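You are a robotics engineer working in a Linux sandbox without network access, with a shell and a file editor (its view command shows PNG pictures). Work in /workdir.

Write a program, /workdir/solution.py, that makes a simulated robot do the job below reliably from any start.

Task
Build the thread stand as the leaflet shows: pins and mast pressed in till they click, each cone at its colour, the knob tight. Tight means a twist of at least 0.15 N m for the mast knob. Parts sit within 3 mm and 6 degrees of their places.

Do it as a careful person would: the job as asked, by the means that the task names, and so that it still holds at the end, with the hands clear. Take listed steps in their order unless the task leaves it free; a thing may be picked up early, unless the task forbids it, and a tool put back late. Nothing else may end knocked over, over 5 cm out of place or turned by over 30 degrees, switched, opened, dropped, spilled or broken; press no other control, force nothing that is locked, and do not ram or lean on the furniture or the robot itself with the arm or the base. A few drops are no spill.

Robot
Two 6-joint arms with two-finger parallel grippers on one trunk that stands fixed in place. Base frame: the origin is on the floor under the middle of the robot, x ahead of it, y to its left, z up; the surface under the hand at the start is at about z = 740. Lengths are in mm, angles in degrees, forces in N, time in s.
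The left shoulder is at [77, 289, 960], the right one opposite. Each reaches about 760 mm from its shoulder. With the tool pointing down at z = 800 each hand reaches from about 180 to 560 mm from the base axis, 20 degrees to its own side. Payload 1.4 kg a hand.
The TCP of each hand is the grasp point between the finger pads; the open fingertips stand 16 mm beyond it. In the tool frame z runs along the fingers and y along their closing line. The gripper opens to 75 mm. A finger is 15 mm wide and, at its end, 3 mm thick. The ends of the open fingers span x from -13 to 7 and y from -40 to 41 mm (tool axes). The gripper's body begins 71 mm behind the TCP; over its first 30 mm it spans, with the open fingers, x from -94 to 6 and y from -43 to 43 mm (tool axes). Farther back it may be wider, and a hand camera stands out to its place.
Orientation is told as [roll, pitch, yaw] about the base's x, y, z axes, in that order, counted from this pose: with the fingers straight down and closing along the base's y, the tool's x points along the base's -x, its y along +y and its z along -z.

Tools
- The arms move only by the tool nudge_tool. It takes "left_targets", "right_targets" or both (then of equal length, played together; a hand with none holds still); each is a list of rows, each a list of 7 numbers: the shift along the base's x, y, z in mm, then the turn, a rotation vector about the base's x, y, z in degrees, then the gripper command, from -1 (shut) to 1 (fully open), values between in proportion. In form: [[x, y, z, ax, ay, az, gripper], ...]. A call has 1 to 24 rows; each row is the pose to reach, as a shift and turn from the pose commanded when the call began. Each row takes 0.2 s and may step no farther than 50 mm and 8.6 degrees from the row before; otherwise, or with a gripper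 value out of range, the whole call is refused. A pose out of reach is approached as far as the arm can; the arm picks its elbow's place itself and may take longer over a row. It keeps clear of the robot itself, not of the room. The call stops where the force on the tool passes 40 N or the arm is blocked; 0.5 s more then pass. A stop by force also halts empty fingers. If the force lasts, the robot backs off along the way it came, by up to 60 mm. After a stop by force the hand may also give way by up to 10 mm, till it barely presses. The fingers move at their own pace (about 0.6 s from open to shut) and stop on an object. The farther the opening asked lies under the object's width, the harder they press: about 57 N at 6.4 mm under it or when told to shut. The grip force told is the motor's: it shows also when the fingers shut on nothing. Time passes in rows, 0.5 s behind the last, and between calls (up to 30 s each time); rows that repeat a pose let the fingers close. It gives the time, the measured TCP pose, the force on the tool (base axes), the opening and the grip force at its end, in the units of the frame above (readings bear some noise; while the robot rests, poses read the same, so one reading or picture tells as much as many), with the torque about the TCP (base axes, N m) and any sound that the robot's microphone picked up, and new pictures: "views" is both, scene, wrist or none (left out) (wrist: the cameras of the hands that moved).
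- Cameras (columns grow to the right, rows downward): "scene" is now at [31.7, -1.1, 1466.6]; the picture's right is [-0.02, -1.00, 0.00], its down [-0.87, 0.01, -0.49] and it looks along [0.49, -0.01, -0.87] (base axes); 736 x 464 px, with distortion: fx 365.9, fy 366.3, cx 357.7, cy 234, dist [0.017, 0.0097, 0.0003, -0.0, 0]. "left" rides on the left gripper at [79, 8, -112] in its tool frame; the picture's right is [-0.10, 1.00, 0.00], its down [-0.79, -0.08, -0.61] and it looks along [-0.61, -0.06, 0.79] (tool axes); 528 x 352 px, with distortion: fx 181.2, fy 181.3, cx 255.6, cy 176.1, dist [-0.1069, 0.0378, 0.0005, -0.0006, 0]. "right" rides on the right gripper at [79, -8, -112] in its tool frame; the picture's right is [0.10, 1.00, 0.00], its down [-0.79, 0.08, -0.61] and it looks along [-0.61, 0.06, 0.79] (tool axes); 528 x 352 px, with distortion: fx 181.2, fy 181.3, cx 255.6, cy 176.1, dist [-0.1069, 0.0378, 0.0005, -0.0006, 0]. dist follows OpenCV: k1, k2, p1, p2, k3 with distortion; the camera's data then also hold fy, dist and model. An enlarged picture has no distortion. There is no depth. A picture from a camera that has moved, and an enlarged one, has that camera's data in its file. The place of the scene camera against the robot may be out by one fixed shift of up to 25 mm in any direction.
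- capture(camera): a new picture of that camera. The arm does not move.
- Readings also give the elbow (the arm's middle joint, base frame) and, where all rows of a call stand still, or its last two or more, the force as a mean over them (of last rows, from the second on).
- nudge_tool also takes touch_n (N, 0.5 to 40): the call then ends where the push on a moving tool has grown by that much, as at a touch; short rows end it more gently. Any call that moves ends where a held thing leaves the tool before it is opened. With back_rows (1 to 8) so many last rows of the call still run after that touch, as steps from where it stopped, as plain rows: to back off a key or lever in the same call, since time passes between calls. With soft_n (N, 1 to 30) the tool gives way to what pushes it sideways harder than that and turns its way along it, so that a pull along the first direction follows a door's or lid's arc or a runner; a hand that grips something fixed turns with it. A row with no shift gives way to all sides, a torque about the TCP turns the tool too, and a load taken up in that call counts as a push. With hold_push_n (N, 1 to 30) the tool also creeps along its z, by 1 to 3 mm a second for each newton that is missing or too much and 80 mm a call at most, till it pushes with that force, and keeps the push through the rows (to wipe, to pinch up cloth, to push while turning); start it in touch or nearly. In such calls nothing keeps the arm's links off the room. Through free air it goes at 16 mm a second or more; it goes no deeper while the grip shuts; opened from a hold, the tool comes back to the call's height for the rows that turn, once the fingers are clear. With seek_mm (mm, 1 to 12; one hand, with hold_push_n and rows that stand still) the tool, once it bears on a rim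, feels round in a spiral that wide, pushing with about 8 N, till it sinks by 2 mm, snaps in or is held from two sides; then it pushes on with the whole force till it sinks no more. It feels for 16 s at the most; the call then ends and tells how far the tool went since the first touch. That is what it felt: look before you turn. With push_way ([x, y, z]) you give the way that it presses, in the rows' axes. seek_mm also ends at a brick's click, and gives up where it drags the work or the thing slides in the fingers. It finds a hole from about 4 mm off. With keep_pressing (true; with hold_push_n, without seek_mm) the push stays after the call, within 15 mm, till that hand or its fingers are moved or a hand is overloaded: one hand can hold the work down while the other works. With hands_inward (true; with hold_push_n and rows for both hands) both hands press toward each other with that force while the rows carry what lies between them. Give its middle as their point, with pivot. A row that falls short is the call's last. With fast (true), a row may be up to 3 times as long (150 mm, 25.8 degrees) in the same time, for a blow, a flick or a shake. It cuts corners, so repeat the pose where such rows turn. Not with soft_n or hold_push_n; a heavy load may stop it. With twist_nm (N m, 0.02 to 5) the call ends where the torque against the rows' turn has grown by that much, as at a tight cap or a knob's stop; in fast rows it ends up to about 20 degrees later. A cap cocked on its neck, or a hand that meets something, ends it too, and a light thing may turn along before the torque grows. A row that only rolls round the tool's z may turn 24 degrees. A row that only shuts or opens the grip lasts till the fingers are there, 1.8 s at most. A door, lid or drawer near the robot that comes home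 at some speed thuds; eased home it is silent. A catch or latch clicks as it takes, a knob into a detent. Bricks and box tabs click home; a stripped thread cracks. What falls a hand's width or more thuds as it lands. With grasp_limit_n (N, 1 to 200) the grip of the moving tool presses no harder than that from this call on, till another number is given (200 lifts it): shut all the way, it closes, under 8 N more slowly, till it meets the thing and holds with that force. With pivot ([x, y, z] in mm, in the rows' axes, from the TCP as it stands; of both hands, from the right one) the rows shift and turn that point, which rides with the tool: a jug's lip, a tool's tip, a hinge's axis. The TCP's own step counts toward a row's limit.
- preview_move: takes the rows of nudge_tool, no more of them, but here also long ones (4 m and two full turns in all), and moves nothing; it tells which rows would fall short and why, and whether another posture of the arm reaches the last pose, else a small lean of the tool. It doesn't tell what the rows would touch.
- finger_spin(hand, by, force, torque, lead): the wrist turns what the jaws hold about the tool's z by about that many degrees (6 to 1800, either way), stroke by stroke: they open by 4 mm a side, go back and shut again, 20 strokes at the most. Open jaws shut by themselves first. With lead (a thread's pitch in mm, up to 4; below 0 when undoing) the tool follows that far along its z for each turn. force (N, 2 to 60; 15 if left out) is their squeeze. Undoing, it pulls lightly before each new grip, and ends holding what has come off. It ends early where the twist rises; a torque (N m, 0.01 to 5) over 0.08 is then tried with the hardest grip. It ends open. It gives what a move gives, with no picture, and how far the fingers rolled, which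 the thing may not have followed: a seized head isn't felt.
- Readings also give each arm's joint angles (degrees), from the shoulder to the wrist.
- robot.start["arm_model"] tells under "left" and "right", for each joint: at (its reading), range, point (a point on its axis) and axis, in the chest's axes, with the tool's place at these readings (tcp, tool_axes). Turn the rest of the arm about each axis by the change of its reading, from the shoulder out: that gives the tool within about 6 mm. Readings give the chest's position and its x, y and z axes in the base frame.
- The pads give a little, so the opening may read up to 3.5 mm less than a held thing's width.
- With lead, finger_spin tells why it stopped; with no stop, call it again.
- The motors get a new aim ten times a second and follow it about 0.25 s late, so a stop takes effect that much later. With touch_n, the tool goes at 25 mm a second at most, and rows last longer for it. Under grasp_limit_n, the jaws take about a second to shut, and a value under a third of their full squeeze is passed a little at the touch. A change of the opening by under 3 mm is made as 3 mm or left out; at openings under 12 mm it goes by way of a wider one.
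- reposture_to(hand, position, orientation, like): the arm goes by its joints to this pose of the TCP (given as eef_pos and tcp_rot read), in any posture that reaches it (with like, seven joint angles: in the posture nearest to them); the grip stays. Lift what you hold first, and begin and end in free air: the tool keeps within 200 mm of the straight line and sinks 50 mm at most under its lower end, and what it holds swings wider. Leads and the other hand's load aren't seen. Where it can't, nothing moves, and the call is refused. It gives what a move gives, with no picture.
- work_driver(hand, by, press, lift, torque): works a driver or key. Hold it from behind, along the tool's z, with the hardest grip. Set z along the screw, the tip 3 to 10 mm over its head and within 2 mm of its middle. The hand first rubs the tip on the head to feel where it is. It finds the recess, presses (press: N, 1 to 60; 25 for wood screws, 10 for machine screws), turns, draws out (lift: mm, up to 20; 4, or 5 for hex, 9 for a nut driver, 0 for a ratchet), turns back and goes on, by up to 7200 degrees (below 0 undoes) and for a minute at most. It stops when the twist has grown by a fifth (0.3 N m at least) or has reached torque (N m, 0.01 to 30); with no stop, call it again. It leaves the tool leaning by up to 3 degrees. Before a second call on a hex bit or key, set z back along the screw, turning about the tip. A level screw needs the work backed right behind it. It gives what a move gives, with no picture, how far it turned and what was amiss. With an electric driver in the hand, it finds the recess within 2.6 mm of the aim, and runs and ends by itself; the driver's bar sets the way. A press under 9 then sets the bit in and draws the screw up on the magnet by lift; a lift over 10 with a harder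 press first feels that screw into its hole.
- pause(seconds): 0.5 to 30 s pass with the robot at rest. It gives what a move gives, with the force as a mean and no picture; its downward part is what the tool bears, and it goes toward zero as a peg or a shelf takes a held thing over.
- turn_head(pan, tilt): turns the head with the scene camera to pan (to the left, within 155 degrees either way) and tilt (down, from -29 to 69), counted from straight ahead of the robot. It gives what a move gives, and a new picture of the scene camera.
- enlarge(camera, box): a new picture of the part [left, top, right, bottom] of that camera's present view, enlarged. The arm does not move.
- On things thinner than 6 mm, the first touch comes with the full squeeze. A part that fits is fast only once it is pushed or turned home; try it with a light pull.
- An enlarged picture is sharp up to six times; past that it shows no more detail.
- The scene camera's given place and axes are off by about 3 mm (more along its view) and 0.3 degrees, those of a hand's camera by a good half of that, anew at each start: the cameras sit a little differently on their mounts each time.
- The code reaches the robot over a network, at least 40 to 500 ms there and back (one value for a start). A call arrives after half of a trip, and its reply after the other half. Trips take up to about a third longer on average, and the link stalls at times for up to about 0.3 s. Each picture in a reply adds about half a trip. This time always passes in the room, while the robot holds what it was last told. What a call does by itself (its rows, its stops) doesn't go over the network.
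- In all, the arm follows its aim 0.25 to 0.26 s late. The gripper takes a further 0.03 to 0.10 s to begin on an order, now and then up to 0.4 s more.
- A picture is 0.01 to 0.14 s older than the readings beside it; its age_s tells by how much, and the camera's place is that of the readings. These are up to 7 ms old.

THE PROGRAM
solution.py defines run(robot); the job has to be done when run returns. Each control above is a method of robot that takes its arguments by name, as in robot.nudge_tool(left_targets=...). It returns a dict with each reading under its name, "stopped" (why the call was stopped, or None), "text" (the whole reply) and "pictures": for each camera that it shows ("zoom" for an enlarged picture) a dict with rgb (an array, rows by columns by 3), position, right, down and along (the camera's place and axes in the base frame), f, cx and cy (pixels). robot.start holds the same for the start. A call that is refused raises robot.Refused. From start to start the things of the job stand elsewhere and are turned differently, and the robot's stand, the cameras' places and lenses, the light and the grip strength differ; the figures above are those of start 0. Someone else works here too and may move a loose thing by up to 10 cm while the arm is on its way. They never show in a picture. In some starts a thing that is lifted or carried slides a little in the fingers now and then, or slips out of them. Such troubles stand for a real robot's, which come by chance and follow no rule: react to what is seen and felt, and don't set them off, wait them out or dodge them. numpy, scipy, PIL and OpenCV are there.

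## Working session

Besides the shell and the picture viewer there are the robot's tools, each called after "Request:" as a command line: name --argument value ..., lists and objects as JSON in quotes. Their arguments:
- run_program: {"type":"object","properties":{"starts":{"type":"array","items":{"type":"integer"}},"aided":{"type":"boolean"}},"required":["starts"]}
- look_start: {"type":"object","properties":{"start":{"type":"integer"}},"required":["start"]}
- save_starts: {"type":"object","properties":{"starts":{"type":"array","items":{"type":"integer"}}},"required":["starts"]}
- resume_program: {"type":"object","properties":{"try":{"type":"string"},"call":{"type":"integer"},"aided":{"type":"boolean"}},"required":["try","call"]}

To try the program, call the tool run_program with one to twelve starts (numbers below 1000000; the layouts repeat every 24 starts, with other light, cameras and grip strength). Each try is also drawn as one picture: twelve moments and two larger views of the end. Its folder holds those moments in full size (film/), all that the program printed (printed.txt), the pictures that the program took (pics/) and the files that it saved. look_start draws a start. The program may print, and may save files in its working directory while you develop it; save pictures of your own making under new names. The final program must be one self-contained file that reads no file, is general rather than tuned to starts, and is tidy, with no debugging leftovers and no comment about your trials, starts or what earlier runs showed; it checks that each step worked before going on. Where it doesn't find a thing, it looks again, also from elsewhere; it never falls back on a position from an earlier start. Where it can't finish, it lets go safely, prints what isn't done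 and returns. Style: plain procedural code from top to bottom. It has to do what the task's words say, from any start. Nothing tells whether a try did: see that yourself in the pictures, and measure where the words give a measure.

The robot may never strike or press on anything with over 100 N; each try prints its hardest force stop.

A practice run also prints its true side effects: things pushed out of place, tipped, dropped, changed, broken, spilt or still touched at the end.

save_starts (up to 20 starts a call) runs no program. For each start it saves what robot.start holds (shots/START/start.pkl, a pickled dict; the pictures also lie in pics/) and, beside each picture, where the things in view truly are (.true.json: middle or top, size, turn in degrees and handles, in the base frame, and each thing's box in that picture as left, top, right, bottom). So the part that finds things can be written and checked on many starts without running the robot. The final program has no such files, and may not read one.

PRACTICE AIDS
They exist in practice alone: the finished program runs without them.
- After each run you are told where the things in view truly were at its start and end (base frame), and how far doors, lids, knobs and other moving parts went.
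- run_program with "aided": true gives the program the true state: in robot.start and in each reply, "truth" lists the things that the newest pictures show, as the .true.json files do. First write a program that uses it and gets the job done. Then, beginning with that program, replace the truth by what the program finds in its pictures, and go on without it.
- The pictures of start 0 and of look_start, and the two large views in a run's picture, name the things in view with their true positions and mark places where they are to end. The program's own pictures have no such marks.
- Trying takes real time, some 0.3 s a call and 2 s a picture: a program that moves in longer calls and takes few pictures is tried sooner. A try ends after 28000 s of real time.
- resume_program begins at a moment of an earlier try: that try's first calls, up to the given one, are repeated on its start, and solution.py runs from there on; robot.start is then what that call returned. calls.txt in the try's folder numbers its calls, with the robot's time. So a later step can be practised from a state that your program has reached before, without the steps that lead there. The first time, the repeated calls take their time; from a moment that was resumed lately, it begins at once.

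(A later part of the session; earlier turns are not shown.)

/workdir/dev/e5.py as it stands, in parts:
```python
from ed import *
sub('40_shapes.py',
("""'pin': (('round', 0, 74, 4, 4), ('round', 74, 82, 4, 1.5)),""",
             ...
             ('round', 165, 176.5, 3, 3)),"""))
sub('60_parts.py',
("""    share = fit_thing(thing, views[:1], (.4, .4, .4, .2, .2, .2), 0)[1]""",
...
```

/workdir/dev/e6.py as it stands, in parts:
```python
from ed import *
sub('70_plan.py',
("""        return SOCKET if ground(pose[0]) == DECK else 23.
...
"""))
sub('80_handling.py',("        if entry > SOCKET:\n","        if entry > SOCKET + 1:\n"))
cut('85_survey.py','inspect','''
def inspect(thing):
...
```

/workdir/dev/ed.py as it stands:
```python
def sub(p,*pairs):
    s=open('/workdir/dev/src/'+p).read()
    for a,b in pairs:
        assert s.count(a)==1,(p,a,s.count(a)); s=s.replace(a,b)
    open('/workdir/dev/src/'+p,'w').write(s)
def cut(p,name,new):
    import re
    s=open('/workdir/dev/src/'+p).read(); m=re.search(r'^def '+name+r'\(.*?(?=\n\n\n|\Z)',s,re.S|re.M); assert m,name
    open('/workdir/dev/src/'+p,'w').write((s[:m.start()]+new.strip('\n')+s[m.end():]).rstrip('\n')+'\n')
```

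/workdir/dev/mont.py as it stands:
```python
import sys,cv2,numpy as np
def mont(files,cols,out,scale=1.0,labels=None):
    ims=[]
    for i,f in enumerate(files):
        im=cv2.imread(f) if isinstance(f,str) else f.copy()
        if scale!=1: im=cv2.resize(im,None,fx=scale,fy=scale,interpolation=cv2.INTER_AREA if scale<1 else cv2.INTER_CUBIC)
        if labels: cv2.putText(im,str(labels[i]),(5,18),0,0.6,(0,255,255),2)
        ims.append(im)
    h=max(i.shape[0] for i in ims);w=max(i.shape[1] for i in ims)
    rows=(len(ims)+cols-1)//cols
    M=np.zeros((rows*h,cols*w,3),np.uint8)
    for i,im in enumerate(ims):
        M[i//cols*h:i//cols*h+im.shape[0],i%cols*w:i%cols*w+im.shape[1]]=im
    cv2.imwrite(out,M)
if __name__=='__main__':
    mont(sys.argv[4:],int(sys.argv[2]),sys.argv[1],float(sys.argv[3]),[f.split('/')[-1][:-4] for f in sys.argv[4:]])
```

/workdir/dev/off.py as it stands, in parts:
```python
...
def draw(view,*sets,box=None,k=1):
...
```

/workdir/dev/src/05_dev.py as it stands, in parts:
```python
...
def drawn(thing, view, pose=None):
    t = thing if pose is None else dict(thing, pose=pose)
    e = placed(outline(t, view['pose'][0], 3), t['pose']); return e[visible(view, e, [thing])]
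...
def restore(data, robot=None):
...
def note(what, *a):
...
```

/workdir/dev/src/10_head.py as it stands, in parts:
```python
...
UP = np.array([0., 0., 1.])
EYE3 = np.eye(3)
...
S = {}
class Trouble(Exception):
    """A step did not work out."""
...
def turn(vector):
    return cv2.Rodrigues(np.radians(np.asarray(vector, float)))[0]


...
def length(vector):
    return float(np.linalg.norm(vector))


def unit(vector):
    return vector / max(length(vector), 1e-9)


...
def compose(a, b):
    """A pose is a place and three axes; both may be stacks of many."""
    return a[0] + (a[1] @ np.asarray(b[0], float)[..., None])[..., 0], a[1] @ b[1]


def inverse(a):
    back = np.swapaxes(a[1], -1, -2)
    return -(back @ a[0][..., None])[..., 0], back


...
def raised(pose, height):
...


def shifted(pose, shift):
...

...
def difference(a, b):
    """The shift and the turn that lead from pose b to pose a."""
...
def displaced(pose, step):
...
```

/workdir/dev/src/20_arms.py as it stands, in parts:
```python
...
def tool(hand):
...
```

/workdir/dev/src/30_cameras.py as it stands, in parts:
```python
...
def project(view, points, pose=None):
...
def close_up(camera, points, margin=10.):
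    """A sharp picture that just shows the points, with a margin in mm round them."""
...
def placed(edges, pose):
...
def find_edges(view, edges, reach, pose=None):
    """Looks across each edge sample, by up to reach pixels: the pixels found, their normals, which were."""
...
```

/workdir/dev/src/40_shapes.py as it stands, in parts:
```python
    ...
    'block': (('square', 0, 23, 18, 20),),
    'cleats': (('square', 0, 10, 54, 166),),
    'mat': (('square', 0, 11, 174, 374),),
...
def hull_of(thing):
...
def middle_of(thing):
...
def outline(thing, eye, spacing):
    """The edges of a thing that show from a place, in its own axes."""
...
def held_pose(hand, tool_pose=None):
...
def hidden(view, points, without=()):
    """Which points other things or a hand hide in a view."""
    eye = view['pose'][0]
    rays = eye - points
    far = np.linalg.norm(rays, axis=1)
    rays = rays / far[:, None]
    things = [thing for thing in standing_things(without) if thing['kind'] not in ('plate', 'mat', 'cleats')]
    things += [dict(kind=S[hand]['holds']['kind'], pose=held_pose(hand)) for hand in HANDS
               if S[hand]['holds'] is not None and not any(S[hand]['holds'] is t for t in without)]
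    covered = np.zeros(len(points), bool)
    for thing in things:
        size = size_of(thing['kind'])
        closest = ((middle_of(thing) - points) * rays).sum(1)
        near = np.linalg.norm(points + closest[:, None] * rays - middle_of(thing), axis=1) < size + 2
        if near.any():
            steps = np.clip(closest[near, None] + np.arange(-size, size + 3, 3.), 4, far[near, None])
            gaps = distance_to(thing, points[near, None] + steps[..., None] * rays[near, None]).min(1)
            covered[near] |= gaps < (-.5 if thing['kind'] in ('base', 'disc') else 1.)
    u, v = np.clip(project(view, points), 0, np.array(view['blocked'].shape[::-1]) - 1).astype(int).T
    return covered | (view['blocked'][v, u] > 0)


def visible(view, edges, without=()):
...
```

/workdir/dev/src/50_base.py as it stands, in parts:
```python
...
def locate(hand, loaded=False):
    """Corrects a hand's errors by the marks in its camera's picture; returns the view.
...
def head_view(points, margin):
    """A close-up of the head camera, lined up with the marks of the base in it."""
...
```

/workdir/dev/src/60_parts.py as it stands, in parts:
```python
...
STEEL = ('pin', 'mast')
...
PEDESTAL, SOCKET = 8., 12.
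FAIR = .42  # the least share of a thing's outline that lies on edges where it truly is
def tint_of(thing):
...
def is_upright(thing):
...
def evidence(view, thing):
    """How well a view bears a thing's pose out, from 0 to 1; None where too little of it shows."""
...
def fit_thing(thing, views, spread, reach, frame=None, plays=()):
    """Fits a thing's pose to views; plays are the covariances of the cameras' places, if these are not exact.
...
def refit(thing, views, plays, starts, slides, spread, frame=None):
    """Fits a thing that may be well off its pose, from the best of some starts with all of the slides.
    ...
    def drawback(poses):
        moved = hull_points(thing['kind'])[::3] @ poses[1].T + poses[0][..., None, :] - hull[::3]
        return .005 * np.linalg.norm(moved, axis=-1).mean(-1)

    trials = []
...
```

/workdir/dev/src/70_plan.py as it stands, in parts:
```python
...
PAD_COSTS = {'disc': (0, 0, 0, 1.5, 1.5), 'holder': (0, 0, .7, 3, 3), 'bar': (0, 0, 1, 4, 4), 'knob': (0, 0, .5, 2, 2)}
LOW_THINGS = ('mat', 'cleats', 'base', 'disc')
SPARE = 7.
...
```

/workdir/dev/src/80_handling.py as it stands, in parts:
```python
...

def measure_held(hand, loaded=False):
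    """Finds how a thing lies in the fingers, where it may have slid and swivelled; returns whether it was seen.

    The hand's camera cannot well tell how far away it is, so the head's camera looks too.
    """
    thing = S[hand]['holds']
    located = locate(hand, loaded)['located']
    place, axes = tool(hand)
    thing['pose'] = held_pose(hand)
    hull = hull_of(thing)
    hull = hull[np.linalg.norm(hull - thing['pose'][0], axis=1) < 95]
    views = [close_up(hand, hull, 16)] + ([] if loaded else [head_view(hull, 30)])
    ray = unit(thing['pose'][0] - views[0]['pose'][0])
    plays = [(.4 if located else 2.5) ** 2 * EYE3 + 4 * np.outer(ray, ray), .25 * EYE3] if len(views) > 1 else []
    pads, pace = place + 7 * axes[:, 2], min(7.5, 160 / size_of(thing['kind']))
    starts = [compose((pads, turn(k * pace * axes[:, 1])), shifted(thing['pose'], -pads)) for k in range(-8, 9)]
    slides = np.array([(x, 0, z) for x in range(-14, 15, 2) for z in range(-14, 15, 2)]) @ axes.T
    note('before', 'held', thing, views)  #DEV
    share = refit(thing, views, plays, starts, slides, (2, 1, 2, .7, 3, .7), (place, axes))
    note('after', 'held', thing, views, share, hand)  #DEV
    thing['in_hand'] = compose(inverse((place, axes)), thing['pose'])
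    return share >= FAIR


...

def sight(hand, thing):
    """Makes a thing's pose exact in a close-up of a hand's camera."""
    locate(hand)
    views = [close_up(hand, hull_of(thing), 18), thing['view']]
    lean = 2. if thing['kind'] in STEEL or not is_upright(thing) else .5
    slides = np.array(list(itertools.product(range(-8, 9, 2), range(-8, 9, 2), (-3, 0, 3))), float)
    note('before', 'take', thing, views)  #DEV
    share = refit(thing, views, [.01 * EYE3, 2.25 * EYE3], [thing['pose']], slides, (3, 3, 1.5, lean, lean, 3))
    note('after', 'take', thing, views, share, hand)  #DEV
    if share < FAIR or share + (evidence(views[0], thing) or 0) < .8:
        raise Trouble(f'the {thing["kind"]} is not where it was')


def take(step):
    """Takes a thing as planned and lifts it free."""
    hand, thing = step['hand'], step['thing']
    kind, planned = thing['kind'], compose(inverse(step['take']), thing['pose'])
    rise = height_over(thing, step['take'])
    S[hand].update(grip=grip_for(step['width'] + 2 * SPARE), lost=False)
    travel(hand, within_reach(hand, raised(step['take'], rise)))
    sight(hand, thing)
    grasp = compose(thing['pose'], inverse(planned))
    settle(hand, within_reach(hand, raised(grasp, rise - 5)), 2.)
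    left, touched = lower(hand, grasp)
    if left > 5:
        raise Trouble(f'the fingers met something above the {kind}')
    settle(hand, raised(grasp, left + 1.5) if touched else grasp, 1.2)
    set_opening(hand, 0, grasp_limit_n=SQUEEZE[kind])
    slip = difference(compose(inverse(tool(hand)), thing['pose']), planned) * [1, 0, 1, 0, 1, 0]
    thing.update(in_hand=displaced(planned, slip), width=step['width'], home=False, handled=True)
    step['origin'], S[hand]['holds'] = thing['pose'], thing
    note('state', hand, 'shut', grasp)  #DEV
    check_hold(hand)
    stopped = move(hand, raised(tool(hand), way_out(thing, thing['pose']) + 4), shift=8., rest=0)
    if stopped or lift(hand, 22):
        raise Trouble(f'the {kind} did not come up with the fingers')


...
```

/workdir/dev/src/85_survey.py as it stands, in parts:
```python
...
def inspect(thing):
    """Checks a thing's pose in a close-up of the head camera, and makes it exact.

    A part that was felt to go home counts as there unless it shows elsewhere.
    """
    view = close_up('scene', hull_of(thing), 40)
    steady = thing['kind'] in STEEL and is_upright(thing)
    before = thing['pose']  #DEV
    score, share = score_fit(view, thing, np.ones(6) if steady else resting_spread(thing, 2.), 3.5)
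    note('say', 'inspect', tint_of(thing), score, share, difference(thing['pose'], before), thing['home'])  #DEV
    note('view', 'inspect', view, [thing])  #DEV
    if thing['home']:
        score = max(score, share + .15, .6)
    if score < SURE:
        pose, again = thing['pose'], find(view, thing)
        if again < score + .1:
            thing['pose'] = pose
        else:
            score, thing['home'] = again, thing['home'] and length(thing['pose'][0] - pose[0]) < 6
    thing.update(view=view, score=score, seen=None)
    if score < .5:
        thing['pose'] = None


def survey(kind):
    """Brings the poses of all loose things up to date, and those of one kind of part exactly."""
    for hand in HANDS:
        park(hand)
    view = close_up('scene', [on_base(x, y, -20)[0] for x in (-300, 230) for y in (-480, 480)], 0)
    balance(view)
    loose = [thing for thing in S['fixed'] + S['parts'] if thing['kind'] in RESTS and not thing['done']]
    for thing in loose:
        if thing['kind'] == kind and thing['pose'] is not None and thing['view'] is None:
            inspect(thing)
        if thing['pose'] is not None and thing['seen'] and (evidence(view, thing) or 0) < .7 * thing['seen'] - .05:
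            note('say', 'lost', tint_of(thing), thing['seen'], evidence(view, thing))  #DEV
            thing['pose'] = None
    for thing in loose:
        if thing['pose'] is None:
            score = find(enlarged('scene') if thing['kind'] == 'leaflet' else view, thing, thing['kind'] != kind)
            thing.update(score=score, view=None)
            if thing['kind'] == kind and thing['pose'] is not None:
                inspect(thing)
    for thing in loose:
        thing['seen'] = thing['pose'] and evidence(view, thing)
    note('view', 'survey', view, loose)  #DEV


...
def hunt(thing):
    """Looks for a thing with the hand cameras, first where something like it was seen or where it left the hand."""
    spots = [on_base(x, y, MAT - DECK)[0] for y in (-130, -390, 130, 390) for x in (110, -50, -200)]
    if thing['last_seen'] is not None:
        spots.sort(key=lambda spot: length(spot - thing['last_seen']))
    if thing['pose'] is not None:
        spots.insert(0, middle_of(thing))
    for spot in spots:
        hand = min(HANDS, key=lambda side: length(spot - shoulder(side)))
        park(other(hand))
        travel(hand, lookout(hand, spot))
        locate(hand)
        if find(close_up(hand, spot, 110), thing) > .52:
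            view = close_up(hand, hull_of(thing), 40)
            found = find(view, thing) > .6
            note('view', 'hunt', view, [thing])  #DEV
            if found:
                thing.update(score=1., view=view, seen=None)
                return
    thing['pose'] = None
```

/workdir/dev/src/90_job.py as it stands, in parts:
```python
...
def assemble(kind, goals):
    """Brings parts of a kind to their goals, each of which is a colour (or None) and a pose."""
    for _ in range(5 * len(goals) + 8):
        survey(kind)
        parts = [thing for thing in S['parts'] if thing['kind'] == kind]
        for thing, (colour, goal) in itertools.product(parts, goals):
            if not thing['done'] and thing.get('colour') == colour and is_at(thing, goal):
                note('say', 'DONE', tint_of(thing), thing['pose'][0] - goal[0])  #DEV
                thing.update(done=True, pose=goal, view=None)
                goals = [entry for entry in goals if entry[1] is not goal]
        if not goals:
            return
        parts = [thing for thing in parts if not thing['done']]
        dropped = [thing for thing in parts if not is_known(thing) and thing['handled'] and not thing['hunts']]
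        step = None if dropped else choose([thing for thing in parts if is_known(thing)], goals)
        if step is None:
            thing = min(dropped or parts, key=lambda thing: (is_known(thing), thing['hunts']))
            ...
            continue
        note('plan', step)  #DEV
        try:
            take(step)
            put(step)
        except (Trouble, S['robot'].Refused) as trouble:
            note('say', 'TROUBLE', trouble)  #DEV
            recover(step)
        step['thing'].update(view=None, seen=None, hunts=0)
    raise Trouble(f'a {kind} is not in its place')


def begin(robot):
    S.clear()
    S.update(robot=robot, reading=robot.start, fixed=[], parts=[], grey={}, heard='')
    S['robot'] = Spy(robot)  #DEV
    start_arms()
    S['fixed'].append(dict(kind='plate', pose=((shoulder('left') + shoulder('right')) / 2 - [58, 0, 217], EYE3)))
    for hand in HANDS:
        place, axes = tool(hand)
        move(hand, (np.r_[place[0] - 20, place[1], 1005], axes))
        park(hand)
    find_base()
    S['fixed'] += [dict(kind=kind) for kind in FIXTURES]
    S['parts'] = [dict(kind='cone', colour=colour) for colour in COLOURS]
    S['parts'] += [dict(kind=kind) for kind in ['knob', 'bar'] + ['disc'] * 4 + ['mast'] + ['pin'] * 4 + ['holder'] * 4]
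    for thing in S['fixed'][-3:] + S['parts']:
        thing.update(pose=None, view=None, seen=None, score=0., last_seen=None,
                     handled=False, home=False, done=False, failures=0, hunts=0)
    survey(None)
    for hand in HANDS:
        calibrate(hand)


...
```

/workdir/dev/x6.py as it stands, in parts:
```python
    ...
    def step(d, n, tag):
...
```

```bash
cd /workdir/dev; cat > h6.py <<'EOF'
from off import *
import time, off
off.note=lambda *a:None
R={}; ims=[]
for f in [f for r in sys.argv[1:] for f in sorted(glob.glob(f'/workdir/runs/020_start{r}/*_take.pkl'))]:
    v,t=restore(f); t0=time.time(); p0=t['pose']; views=[v,t['view']]
    lean = 2. if t['kind'] in STEEL or not is_upright(t) else .5
    slides = np.array(list(itertools.product(range(-8, 9, 2), range(-8, 9, 2), (-3, 0, 3))), float)
    sh=refit(t, views, [.01 * EYE3, 2.25 * EYE3], [t['pose']], slides, (3, 3, 1.5, lean, lean, 3)); ev=evidence(v,t) or 0
    d=difference(t['pose'],p0); R.setdefault(t['kind'],[]).append((sh,ev,time.time()-t0))
    if sh<.55 or ev<.5 or length(d[:3])>3.5:
        print(f[18:-9],tint_of(t),round(sh,2),round(ev,2),d)
        im=draw(v,drawn(t,v,p0),drawn(t,v)); cv2.putText(im,f[23:-9],(3,20),0,.7,(0,255,255),2); ims.append(im)
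for k,r in R.items(): print(k,np.percentile(r,[0,10,50],axis=0).T.round(2).tolist())
if ims: mont(ims[:20],5,'a.png',.6)
EOF
time python3 h6.py 4 7 8 19 20 37
```

```text
start4/0133 pin 0.68 0.8 [ 4.6 -1.9 -2.1 -0.6 -0.8 -0. ]
start4/0174 disc 0.82 0 [-1.1  0.2  4.2 -0.3  0.4 -0. ]
start4/0213 disc 0.79 0.43 [-0.   0.3 -3.5  0.6  0.5  0. ]
start4/0238 disc 0.23 0.35 [0. 0. 0. 0. 0. 0.]
start4/0264 disc 0.68 0.28 [-2.8  1.1 -1.8  0.7  0.4  0. ]
start4/0296 holder 0.05 0 [0. 0. 0. 0. 0. 0.]
start4/0335 holder 0.95 0.47 [ 0.3 -0.7  0.6 -0.  -0.1  0. ]
start4/0447 green 0.74 0.95 [ 1.7  1.4 -4.8  0.1  0.1  0. ]
start4/0477 yellow 0.75 0.97 [ 1.4  1.  -3.7  0.4 -0.5  0. ]
start4/0504 blue 0.74 0.49 [ 2.4  0.7 -5.7  0.  -0.   0.1]
start4/0597 bar 0.96 0.1 [ 0.   0.3  0.2  0.1 -0.1  0.1]
start7/0119 pin 0.96 0.98 [ 3.1 -3.3 -0.6 -0.9 -1.2  0. ]
start7/0148 pin 0.99 0.97 [ 4.  -4.5 -1.6 -1.3 -1.7 -0. ]
start7/0184 disc 0.83 0.53 [-1.1  0.9  3.9 -0.   0.7  0. ]
start7/0234 disc 0.77 0.44 [ 0.5  2.  -0.5 -0.1  0.3  0. ]
start7/0262 disc 0.66 0.25 [-1.4  1.6  1.7 -0.   0.2  0. ]
start7/0324 holder 0.94 0.45 [-0.3 -0.7  1.5 -0.2  0.2 -0. ]
start7/0426 holder 0.39 0.88 [0. 0. 0. 0. 0. 0.]
start7/0440 holder 0.37 0.8 [0. 0. 0. 0. 0. 0.]
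start7/0454 holder 0.32 0.82 [0. 0. 0. 0. 0. 0.]
start7/0468 holder 0.42 0.85 [-0.1  1.1  4.3  0.2 -0.5 -2.3]
start7/0684 bar 0.82 0.3 [0.1 0.4 0.5 0.2 0.  0.1]
start8/0105 pin 0.94 0.99 [ 3.  -1.5 -1.3 -0.5 -0.7  0. ]
start8/0136 pin 0.93 1.0 [ 4.  -1.1 -1.4 -0.7 -0.8  0. ]
start8/0202 disc 0.77 0.47 [-0.5  0.6  3.6 -0.5  0.3 -0. ]
start8/0232 disc 0.31 0.15 [0. 0. 0. 0. 0. 0.]
start8/0263 disc 0.27 0.25 [0. 0. 0. 0. 0. 0.]
start8/0323 holder 0.04 0 [0. 0. 0. 0. 0. 0.]
start8/0335 holder 0.97 0.39 [-1.1  0.2  2.2  0.3  0.2  0. ]
start8/0757 holder 0.94 0.42 [ 0.4 -0.1 -0.6 -0.   0.4 -0.2]
start8/0822 green 0.73 0.91 [ 0.3  1.4 -5.   0.3  0.   0. ]
start8/0841 yellow 0.67 0.97 [-0.2  1.7 -3.6  0.1 -0.3 -0. ]
start19/0209 pin 0.97 0.98 [ 2.4 -2.1 -1.7 -0.   0.1 -0. ]
start19/0243 pin 0.97 1.0 [ 3.6 -0.7 -2.  -0.  -0.   0. ]
start19/0328 disc 0.83 0.38 [-0.6 -0.1  0.3 -0.5  0.2 -0. ]
start19/0355 disc 0.22 0.25 [0. 0. 0. 0. 0. 0.]
start19/0441 holder 0.96 0.39 [-0.6 -0.1  0.5  0.1 -0.1  0. ]
start20/0286 disc 0.85 0.56 [ 0.2  0.9  4.7 -0.1  0.3 -0. ]
start20/0310 disc 0.24 0.18 [0. 0. 0. 0. 0. 0.]
start20/0336 disc 0.1 0.29 [0. 0. 0. 0. 0. 0.]
start37/0230 disc 0.69 0.42 [-2.4  2.9 -0.8  0.5  0.4  0. ]
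start37/0264 disc 0.7 0.18 [-0.7  0.2  1.4 -0.   0.2  0. ]
start37/0294 disc 0.75 0 [-0.9  0.4  0.9  0.1 -0.1 -0. ]
start37/0364 disc 0.9 0 [-0.4  0.5  1.9  0.2  0.6 -0. ]
start37/0393 holder 0.82 0.37 [ 0.1 -0.9  0.4 -0.3  0.2 -0. ]
start37/0416 holder 0.98 0.42 [-0.5  0.3 -0.   0.1  0.1  0. ]
start37/0494 blue 0.73 0.95 [ 3.6  0.7 -2.7  0.3 -0.6 -0. ]
start37/0568 green 0.71 0.93 [ 2.   0.4 -3.1  0.2  0.1  0. ]
start37/0725 mast 0.87 0.37 [-1.8 -0.3  1.2  0.4 -0.3  0.1]
pin [[0.68, 0.87, 0.95], [0.75, 0.86, 0.98], [0.1, 0.1, 0.1]]
disc [[0.1, 0.24, 0.76], [0.0, 0.04, 0.37], [0.12, 0.12, 0.13]]
holder [[0.04, 0.37, 0.89], [0.0, 0.39, 0.55], [0.11, 0.11, 0.12]]
cone [[0.67, 0.69, 0.73], [0.49, 0.85, 0.92], [0.13, 0.13, 0.14]]
mast [[0.86, 0.86, 0.91], [0.37, 0.51, 0.87], [0.13, 0.13, 0.14]]
bar [[0.82, 0.85, 0.95], [0.1, 0.14, 0.3], [0.13, 0.13, 0.13]]
knob [[0.55, 0.55, 0.57], [0.96, 0.97, 0.99], [0.14, 0.14, 0.14]]
real	0m19.893s
user	0m19.341s
sys	0m0.288s
```

View /workdir/dev/a.png

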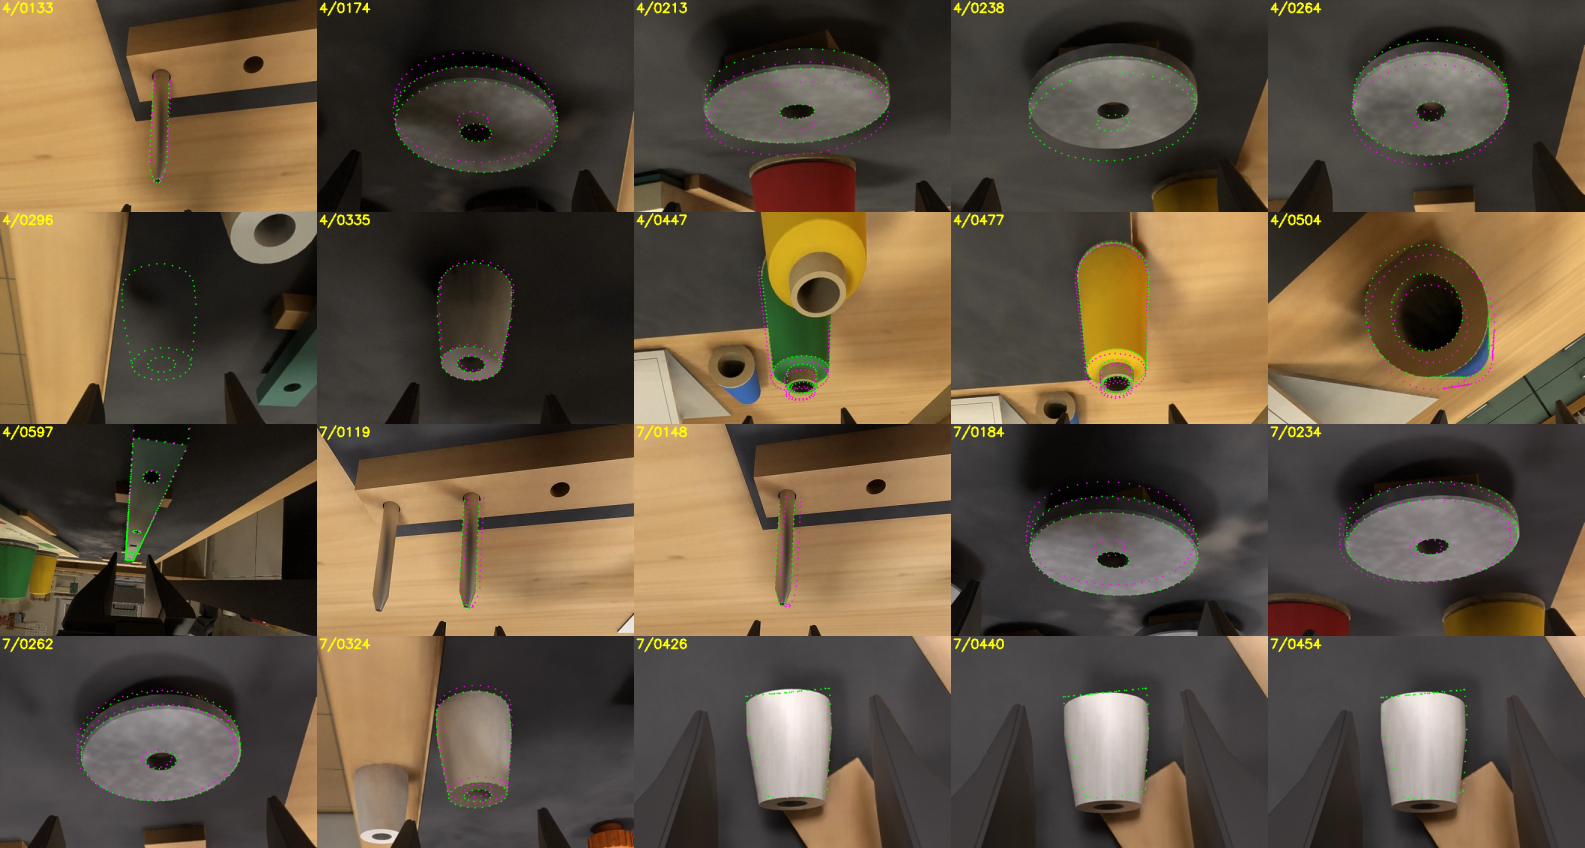

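```bash
cd /workdir/dev; cat > h7.py <<'EOF'
from off import *
import time, off
off.note=lambda *a:None
ims=[]
for n in ['7/0426','7/0468','4/0238','8/0232','8/0263','19/0355','20/0310','20/0336']:
    f=f'/workdir/runs/020_start{n}_take.pkl'
    for mode in (0,1):
        v,t=restore(f); p0=t['pose']; views=[v,t['view']]
        lean = 2. if t['kind'] in STEEL or not is_upright(t) else .5
        slides = np.array(list(itertools.product(range(-8, 9, 2), range(-8, 9, 2), (-6,-3, 0, 3,6))), float)
        if mode==0: sh=refit(t, views, [.01 * EYE3, 16 * EYE3], [t['pose']], slides, (4, 4, 4, lean, lean, 3))
        else: sh=refit(t, views[:1], [], [t['pose']], slides, (4, 4, 4, 5, 5, 5))
        print(n,mode,round(sh,2),difference(t['pose'],p0))
        ims.append(draw(v,drawn(t,v,p0),drawn(t,v)))
    if n[0]=='7': w=t['view']; e=drawn(t,w); ims.append(draw(w,drawn(t,w,p0),e,box=e[:,:3]))
mont(ims,6,'a.png',.5)
EOF
python3 h7.py
```

```text
7/0426 0 0.37 [0. 0. 0. 0. 0. 0.]
7/0426 1 0.42 [-0.5  0.2  5.1 -0.1 -0.3 -2.1]
7/0468 0 0.4 [0. 0. 0. 0. 0. 0.]
7/0468 1 0.43 [-0.2  1.2  4.5 -0.1 -0.4 -2.8]
4/0238 0 0.64 [-1.8  0.7 -3.4  0.1  0.4 -0. ]
4/0238 1 0.8 [-2.8  0.5 -2.5  1.   1.5 -0. ]
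8/0232 0 0.29 [0. 0. 0. 0. 0. 0.]
8/0232 1 0.77 [0.2 1.5 5.1 0.2 0.6 0. ]
8/0263 0 0.27 [0. 0. 0. 0. 0. 0.]
8/0263 1 0.84 [-6.7  2.8 -2.2  1.1  1.7  0. ]
19/0355 0 0.24 [0. 0. 0. 0. 0. 0.]
19/0355 1 0.85 [-5.3  2.5 -2.8  0.8  1.6  0. ]
20/0310 0 0.31 [0. 0. 0. 0. 0. 0.]
20/0310 1 0.77 [-4.1  4.1 -2.9  0.8  0.9 -0. ]
20/0336 0 0.12 [0. 0. 0. 0. 0. 0.]
20/0336 1 0.75 [-5.2  3.5 -1.3  0.3  1.2 -0. ]
```

View /workdir/dev/a.png

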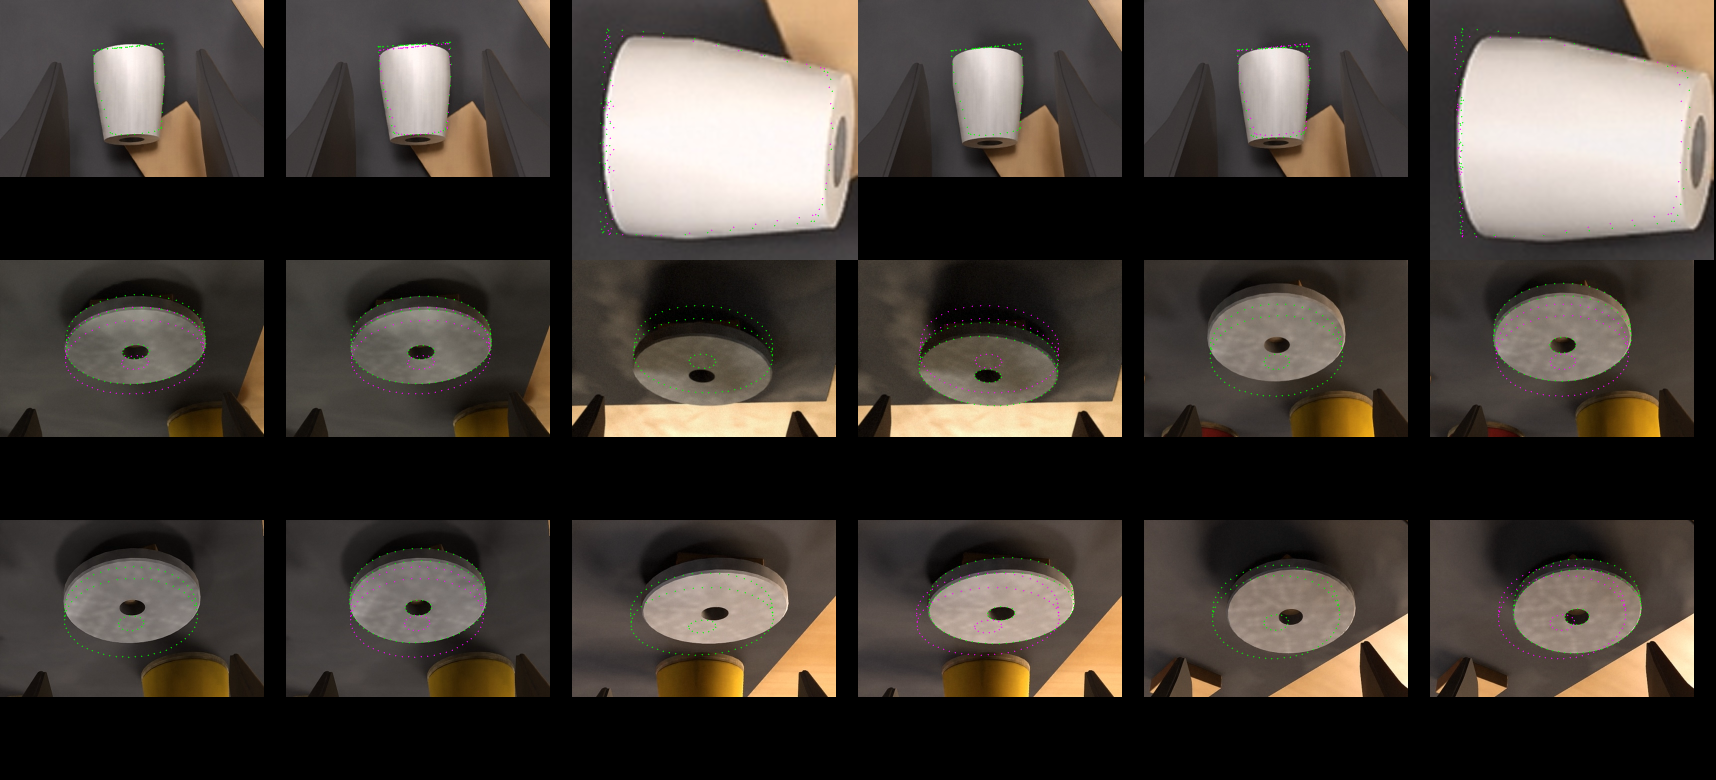

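```bash
cd /workdir/dev; cat > e7.py <<'EOF'
from ed import *
cut('80_handling.py','sight','''
def sight(hand, thing):
    """Makes a thing's pose exact in a close-up of a hand's camera; one that lies may lean on something."""
    depth = 3. if locate(hand)['located'] else 1.
    view = close_up(hand, hull_of(thing), 18)
    middle, across = middle_of(thing), unit(np.cross(UP, thing['pose'][1][:, 2]))
    lying = abs(thing['pose'][1][2, 2]) < .9
    turns = [turn(pitch * across + yaw * UP) for pitch in (-20, -10, 0, 10, 20) for yaw in (-8, 0, 8)] if lying else [EYE3]
    starts = [compose((middle, turned), shifted(thing['pose'], -middle)) for turned in turns]
    slides = np.array(list(itertools.product(range(-8, 9, 2), range(-8, 9, 2), range(-6, 7, 3))), float)
    lean = 4. if lying else 1.5
    note('before', 'take', thing, [view])  #DEV
    share = refit(thing, [view], [depth_play(view, middle, depth)], starts, slides, (2.5, 2.5, 1.5, lean, lean, 3))
    note('after', 'take', thing, [view], share, hand)  #DEV
    if share < FAIR:
        raise Trouble(f'the {thing["kind"]} is not where it was')
''')
sub('80_handling.py',
("""    views = [close_up(hand, hull, 16)] + ([] if loaded else [head_view(hull, 30)])
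    ray = unit(thing['pose'][0] - views[0]['pose'][0])
    plays = [(.4 if located else 2.5) ** 2 * EYE3 + 4 * np.outer(ray, ray), .25 * EYE3] if len(views) > 1 else []
""","""    views = [close_up(hand, hull, 16)]
    plays = [depth_play(views[0], thing['pose'][0], 2.)]
    if located and not loaded:
        views.append(head_view(hull, 30))
        plays.append(.4 * EYE3)
"""),
("""def measure_held(""",'''def depth_play(view, point, spread):
    """The play of a camera that is unsure only of how far away a point is."""
    ray = unit(point - view['pose'][0])
    return .01 * EYE3 + spread ** 2 * np.outer(ray, ray)


def measure_held('''),
("""    thing.update(in_hand=displaced(planned, slip), width=step['width'], home=False, handled=True)
""","""    thing.update(in_hand=displaced(planned, slip), width=step['width'], home=False, handled=True)
"""))
sub('40_shapes.py',("""    'cleats':""","""    'pedestal': (('round', 0, 7, 20, 20),),
    'cleats':"""),("not in ('plate', 'mat', 'cleats')","not in ('plate', 'mat', 'cleats', 'pedestal')"))
sub('70_plan.py',("LOW_THINGS = ('mat', 'cleats', 'base', 'disc')","LOW_THINGS = ('mat', 'cleats', 'base', 'pedestal', 'disc')"))
sub('85_survey.py',("thing.update(view=view, score=score, seen=None)","thing.update(exact=True, score=score, seen=None)"),
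("thing['view'] is None:","not thing['exact']:"),("thing.update(score=score, view=None)","thing.update(score=score, exact=False)"),
("thing.update(score=1., view=view, seen=None)","thing.update(score=1., exact=True, seen=None)"))
sub('90_job.py',("thing.update(done=True, pose=goal, view=None)","thing.update(done=True, pose=goal)"),
("step['thing'].update(view=None, seen=None, hunts=0)","step['thing'].update(exact=False, seen=None, hunts=0)"),
("""        thing.update(pose=None, view=None, seen=None, score=0., last_seen=None,
                     handled=False, home=False, done=False, failures=0, hunts=0)
    survey(None)
""","""        thing.update(pose=None, exact=False, seen=None, score=0., last_seen=None,
                     handled=False, home=False, done=False, failures=0, hunts=0)
    survey(None)
    S['fixed'] += [dict(kind='pedestal', pose=raised(thing['pose'], -PEDESTAL))
                   for thing in S['parts'] if thing['kind'] == 'disc' and thing['pose'] is not None]
"""))
EOF
python3 e7.py; cat > h6.py <<'EOF'
from off import *
import time, off
R={}; ims=[]; OUT={}
off.note=lambda *a:OUT.update(sh=a[4]) if a[0]=='after' else None
for f in [f for r in sys.argv[1:] for f in sorted(glob.glob(f'/workdir/runs/020_start{r}/*_take.pkl'))]:
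    v,t=restore(f); t0=time.time(); p0=t['pose']
    off.locate=lambda h:dict(located=True); off.close_up=lambda *a:v
    try: off.sight(v['camera'],t)
    except Trouble: pass
    sh=OUT['sh']
    d=difference(t['pose'],p0); R.setdefault(t['kind'],[]).append((sh,time.time()-t0))
    if sh<.55 or length(d[:3])>4 or length(d[3:])>4:
        print(f[18:-9],tint_of(t),round(sh,2),d)
        im=draw(v,drawn(t,v,p0),drawn(t,v)); cv2.putText(im,f[23:-9],(3,20),0,.7,(0,255,255),2); ims.append(im)
for k,r in R.items(): print(k,np.percentile(r,[0,10,50],axis=0).T.round(2).tolist())
if ims: mont(ims[:24],6,'a.png',.5)
EOF
time python3 h6.py 4 7 8 19 20 37
```

```text
start4/0133 pin 0.75 [ 7.1 -2.5 -5.5 -0.4  0.5  0. ]
start4/0238 disc 0.82 [ 0.8  0.3 -4.7  1.   1.5 -0. ]
start4/0296 holder 0.06 [0. 0. 0. 0. 0. 0.]
start4/0504 blue 0.78 [ 3.4  0.5 -6.   0.   0.1  0.3]
start4/0641 knob 0.54 [ 0.7  0.5  0.1 -0.1 -0.4 -0. ]
start7/0426 holder 0.99 [  2.    2.9  -4.7  19.2 -11.   -1.9]
start7/0440 holder 0.52 [ 1.   1.9 -2.5  9.4 -5.2 -2.5]
start7/0454 holder 0.98 [  2.4   3.   -4.8  19.5 -10.3  -2.5]
start7/0468 holder 0.99 [  2.3   4.1  -2.4  19.7 -10.4  -2.4]
start8/0202 disc 0.79 [-1.4 -1.2  5.6 -0.8  0.6 -0. ]
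start8/0232 disc 0.77 [0.  0.5 5.7 0.2 0.6 0. ]
start8/0263 disc 0.83 [-3.5  1.6 -4.8  1.   1.7  0. ]
start8/0323 holder 0.05 [0. 0. 0. 0. 0. 0.]
start8/0822 green 0.71 [ 1.2  1.2 -6.   0.4  0.2  0. ]
start8/0841 yellow 0.71 [-3.4  2.7 -1.1  0.3  0.3  0. ]
start19/0070 pin 1.0 [ 4.5 -0.2 -2.9 -0.  -0.1  0. ]
start19/0115 pin 0.98 [ 4.  -1.1 -3.1 -0.  -0.1  0. ]
start19/0209 pin 1.0 [ 6.  -2.9 -5.1 -0.1  0.1 -0. ]
start19/0355 disc 0.85 [-2.7  1.6 -4.8  0.8  1.6  0. ]
start20/0044 pin 0.95 [ 6.5  0.5 -5.1 -0.  -0.2  0. ]
start20/0210 pin 0.94 [ 6.2 -1.  -5.2 -0.1  0.  -0. ]
start20/0286 disc 0.85 [ 0.5  2.1  3.7 -0.1  0.4 -0. ]
start20/0310 disc 0.77 [-4.1  4.1 -3.   0.8  0.9 -0. ]
start20/0336 disc 0.76 [-6.   2.8 -0.4  0.3  1.2 -0. ]
start37/0077 pin 0.98 [ 4.4  1.6 -2.8 -0.2  0.1  0. ]
pin [[0.75, 0.86, 0.94], [0.05, 0.05, 0.06]]
disc [[0.67, 0.76, 0.82], [0.07, 0.07, 0.07]]
holder [[0.05, 0.8, 0.93], [0.06, 0.07, 0.08]]
cone [[0.67, 0.68, 0.74], [0.07, 0.08, 0.08]]
mast [[0.89, 0.89, 0.9], [0.07, 0.07, 0.07]]
bar [[0.82, 0.85, 0.95], [0.07, 0.07, 0.07]]
knob [[0.54, 0.55, 0.56], [0.08, 0.08, 0.09]]
real	0m14.388s
user	0m14.467s
sys	0m0.092s
```

View /workdir/dev/a.png

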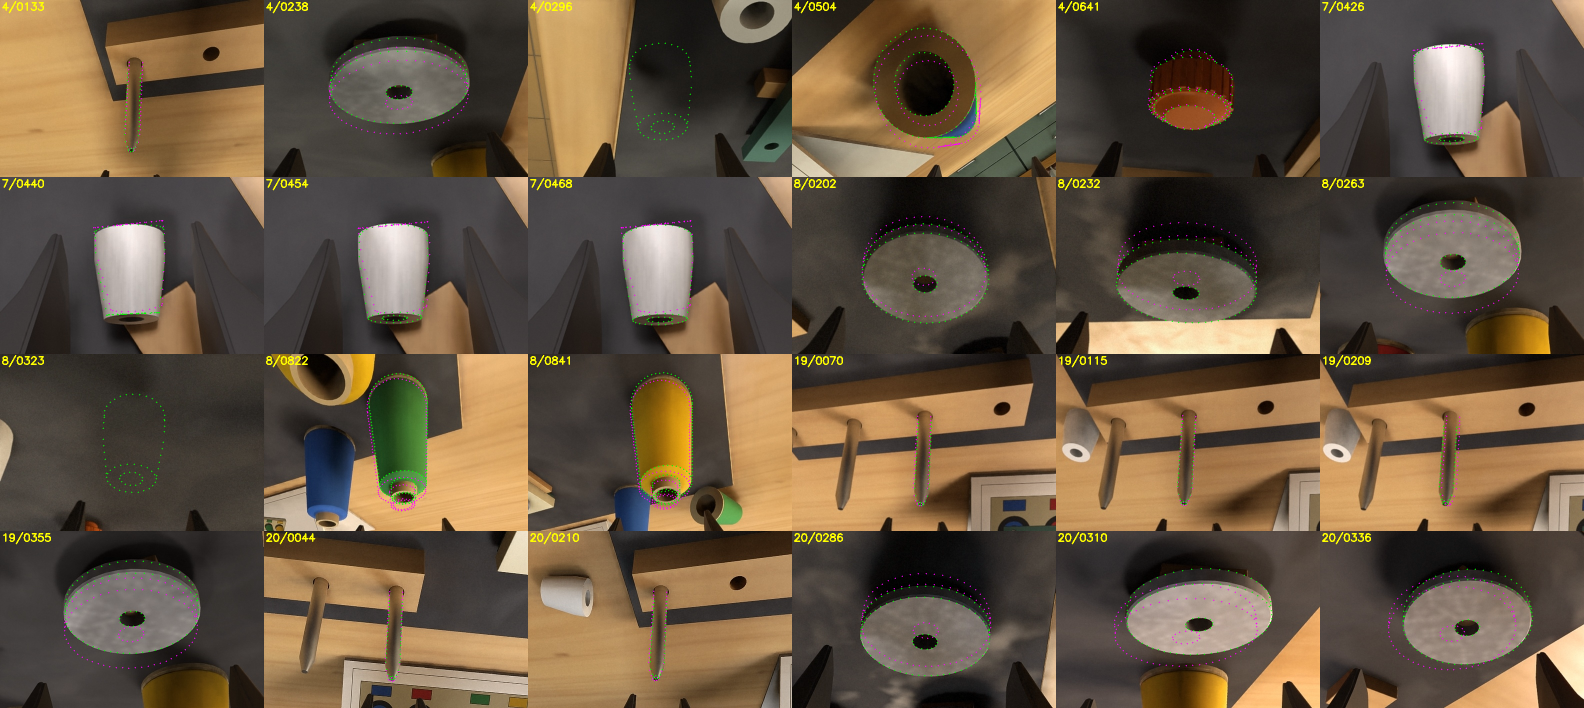

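```bash
cd /workdir/dev; cat > h8.py <<'EOF'
from off import *
import off
off.note=lambda *a:None
def width(v,t,zs=(25,70)):
    e=outline(t,v['pose'][0],1.5); e=e[(np.abs(e[:,8])>.99)&(e[:,2]>zs[0])&(e[:,2]<zs[1])]; e=placed(e,t['pose']); e=e[visible(v,e,[t])]
    if len(e)<20: return None
    px,n,ok=find_edges(v,e,1.2*v['f']/length(e[0,:3]-v['pose'][0])); off_=((px-project(v,e[:,:3]))*n).sum(1)*np.linalg.norm(e[:,:3]-v['pose'][0],axis=1)/v['f']
    L=n[:,0]>0
    if min(L.sum(),(~L).sum())<6: return None
    return (np.median(off_[L])+np.median(off_[~L]))/2
for r in (4,7,8,19,20,37):
    o=[];oh=[];om=[]
    for f in sorted(glob.glob(f'/workdir/runs/020_start{r}/*_take.pkl')):
        v,t=restore(f)
        if t['kind'] in STEEL and is_upright(t):
            ray=unit(middle_of(t)-v['pose'][0]); ax=np.stack([ray,unit(np.cross(ray,UP)),np.cross(ray,unit(np.cross(ray,UP)))],1)
            w=t['view']; oh.append(width(w,t))
            t['pose'],s=fit_thing(t,[v],(.01,3,3,1,1,1),4.,(middle_of(t),ax)); (o if t['kind']=='pin' else om).append(width(v,t,(25,70) if t['kind']=='pin' else (60,150)))
    f=lambda l:[None if x is None else round(float(x),2) for x in l]
    print(r,'hand',f(o),'mast',f(om),'head',f(oh))
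EOF
python3 h8.py; grep -h "held pin\|held mast" ../runs/020_start*/log.txt | awk '{print $4}' | sort | uniq -c
```

```text
4 hand [-0.03, -0.11, -0.09, -0.11] mast [0.06] head [-0.01, -0.07, -0.04, -0.12, 0.01]
7 hand [-0.06, -0.05, -0.08, -0.1] mast [0.04] head [-0.1, -0.06, -0.11, -0.18, -0.03]
8 hand [0.05, -0.03, -0.1, -0.09] mast [] head [-0.08, -0.03, -0.08, -0.13]
19 hand [-0.03, -0.04, -0.03, -0.02, -0.07] mast [] head [-0.04, -0.07, -0.12, -0.08, -0.12]
20 hand [-0.03, -0.06, -0.02, 0.01, -0.04] mast [] head [-0.06, 0.0, -0.06, -0.01, -0.09]
37 hand [-0.03, -0.08, -0.03, -0.01] mast [-0.02] head [0.02, -0.1, 0.04, 0.07, -0.05]
     16 mast
     68 pin
```

```bash
cd /workdir/dev; python3 - <<'EOF'
from ed import *
sub('60_parts.py',("""        return .005 * np.linalg.norm(moved, axis=-1).mean(-1)
""","""        moved = np.linalg.norm(moved, axis=-1).mean(-1)
        return .1 * np.tanh(moved / 5) + .003 * moved
"""))
sub('80_handling.py',("""    slides = np.array(list(itertools.product(range(-8, 9, 2), range(-8, 9, 2), range(-6, 7, 3))), float)
""","""    slides = np.array(list(itertools.product(np.arange(-9, 9.1, 1.5), repeat=2))) @ view['pose'][1][:, :2].T
"""))
EOF
python3 h6.py 4 7 8 19 20 37
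cat > h4.py <<'EOF'
from off import *
import time, off
R={}; ims=[]; OUT={}
off.note=lambda *a:OUT.update(sh=a[4]) if a[0]=='after' else None
for f in [f for r in sys.argv[1:] for f in sorted(glob.glob(f'/workdir/runs/020_start{r}/*_held.pkl'))]:
    v,t=restore(f); hand=v['camera']; t0=time.time(); p0=held_pose(hand)
    off.locate=lambda h,l:dict(located=False); off.close_up=lambda *a:v
    off.measure_held(hand); s2=OUT['sh']; T=inverse(tool(hand))
    d=difference(compose(T,t['pose']),compose(T,p0)); R.setdefault(t['kind'],[]).append((s2,length(d[:3]),time.time()-t0))
    if length(d[:3])>4 or abs(d[4])>4 or s2<.55:
        print(f[18:-9],t['kind'],round(s2,2),d)
        im=draw(v,drawn(t,v,p0),drawn(t,v)); cv2.putText(im,f[23:-9],(3,20),0,.7,(0,255,255),2); ims.append(im)
for k,r in R.items(): print(k,np.percentile(r,[0,10,50,90],axis=0).T.round(2).tolist())
if ims: mont(ims[:30],6,'a.png',.5)
EOF
python3 h4.py 4 7 19 20 37
```

```text
start4/0296 holder 0.05 [0. 0. 0. 0. 0. 0.]
start4/0504 blue 0.74 [ 0.9  0.8 -5.   0.   0.1  0.2]
start4/0641 knob 0.54 [ 0.7  0.5  0.1 -0.1 -0.4 -0. ]
start7/0426 holder 0.99 [  2.    2.9  -4.6  19.4 -10.6  -1.8]
start7/0440 holder 0.99 [  2.4   3.7  -4.6  19.6 -10.4  -2.5]
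start7/0454 holder 0.52 [ 1.3  1.  -2.3  9.1 -5.1 -4.1]
start7/0468 holder 0.99 [  2.4   3.9  -4.7  19.7 -10.4  -2.4]
start8/0232 disc 0.76 [0.3 1.9 4.9 0.2 0.5 0. ]
start8/0263 disc 0.83 [-3.6  1.6 -4.7  1.   1.7  0. ]
start8/0323 holder 0.05 [0. 0. 0. 0. 0. 0.]
start8/0822 green 0.71 [-0.4  1.7 -4.5  0.4  0.2  0. ]
start8/0841 yellow 0.71 [-1.4  2.1 -3.2  0.3  0.3  0. ]
start19/0355 disc 0.86 [-2.9  1.7 -4.6  0.8  1.5  0. ]
start20/0286 disc 0.85 [ 0.4  1.6  4.1 -0.1  0.4 -0. ]
start20/0310 disc 0.77 [-2.6  4.4 -3.7  0.8  0.9 -0. ]
start20/0336 disc 0.76 [-5.   3.7 -1.5  0.3  1.2 -0. ]
pin [[0.66, 0.85, 0.94], [0.05, 0.05, 0.05]]
disc [[0.67, 0.76, 0.81], [0.06, 0.06, 0.07]]
holder [[0.05, 0.8, 0.93], [0.06, 0.06, 0.07]]
cone [[0.67, 0.69, 0.74], [0.07, 0.07, 0.07]]
mast [[0.86, 0.87, 0.9], [0.07, 0.07, 0.07]]
bar [[0.82, 0.85, 0.95], [0.06, 0.06, 0.06]]
knob [[0.54, 0.55, 0.56], [0.07, 0.07, 0.08]]
start4/0189 disc 0.85 [-1.1 -0.5 -4.   0.1  0.6 -0. ]
start4/0192 disc 0.8 [-1.9 -0.1 -1.4 -0.   5.2 -0. ]
start4/0201 disc 0.75 [-4.4  0.6  2.6 -0.1 12.   0.1]
start7/0158 pin 1.0 [ 1.3  0.6 -1.3  0.1  4.2 -0.1]
start7/0371 holder 0.94 [ 0.9 -0.3 -0.3  0.5 12.5 -0.5]
start7/0397 holder 0.64 [-1.9 -0.3  0.7  0.   6.5  0. ]
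start7/0478 holder 0.54 [ -3.7   0.    0.6  -0.5 -21.9   0.5]
start7/0481 holder 0.57 [ -2.9  -0.3  -0.4  -0.5 -22.2   0.6]
start7/0658 mast 0.82 [ 1.8  0.5 -4.4 -0.1  1.8  0.2]
start19/0159 pin 0.93 [-1.1 -0.2  2.5 -0.1 -4.8  0.1]
start20/0056 pin 1.0 [ 0.1 -0.3  2.3  0.2 -4.3 -0.1]
start20/0265 disc 0.8 [-0.6 -0.1 -0.2  0.8 -5.5 -0.4]
start20/0295 disc 0.83 [-2.1 -0.3 -3.4 -0.1 -0.2  0. ]
start20/0298 disc 0.86 [-2.9  0.6  0.8  0.3  4.6 -0.1]
start37/0057 pin 0.98 [ 1.  -0.2 -1.3 -0.3  4.1  0.3]
start37/0086 pin 0.98 [ 4.  -0.4  4.8  0.   0.2 -0. ]
start37/0089 pin 0.95 [  0.    0.6  15.7  -0.8 -14.3   0.5]
start37/0653 mast 0.93 [ 4.   0.  -3.6 -0.   2.5 -0. ]
start37/0663 mast 0.93 [ 3.6 -0.3 -3.5  0.1  2.3 -0. ]
start37/0685 mast 0.94 [-3.6 -0.6  3.  -0.1 -2.4 -0.6]
start37/0701 mast 0.9 [ 4.9 -0.1 -6.8 -0.1  4.1  0.1]
start37/0710 mast 0.76 [ 6.8 -0.7 -7.6  0.2  4.4 -0.1]
pin [[0.8, 0.9, 0.96, 1.0], [0.2, 0.68, 1.37, 2.7], [0.11, 0.12, 0.12, 0.13]]
disc [[0.66, 0.73, 0.78, 0.86], [0.15, 0.26, 0.53, 3.28], [0.16, 0.17, 0.17, 0.18]]
holder [[0.54, 0.71, 0.95, 0.99], [0.11, 0.21, 0.61, 1.96], [0.11, 0.13, 0.14, 0.15]]
cone [[0.56, 0.58, 0.71, 0.84], [0.06, 0.29, 0.93, 2.18], [0.14, 0.16, 0.19, 0.21]]
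mast [[0.76, 0.82, 0.92, 0.99], [0.19, 1.13, 3.67, 6.85], [0.16, 0.17, 0.18, 0.18]]
bar [[0.62, 0.75, 0.95, 0.98], [0.2, 0.45, 0.77, 1.82], [0.14, 0.14, 0.17, 0.17]]
knob [[0.58, 0.62, 0.64, 0.72], [0.19, 0.2, 0.28, 0.98], [0.18, 0.18, 0.18, 0.19]]
```

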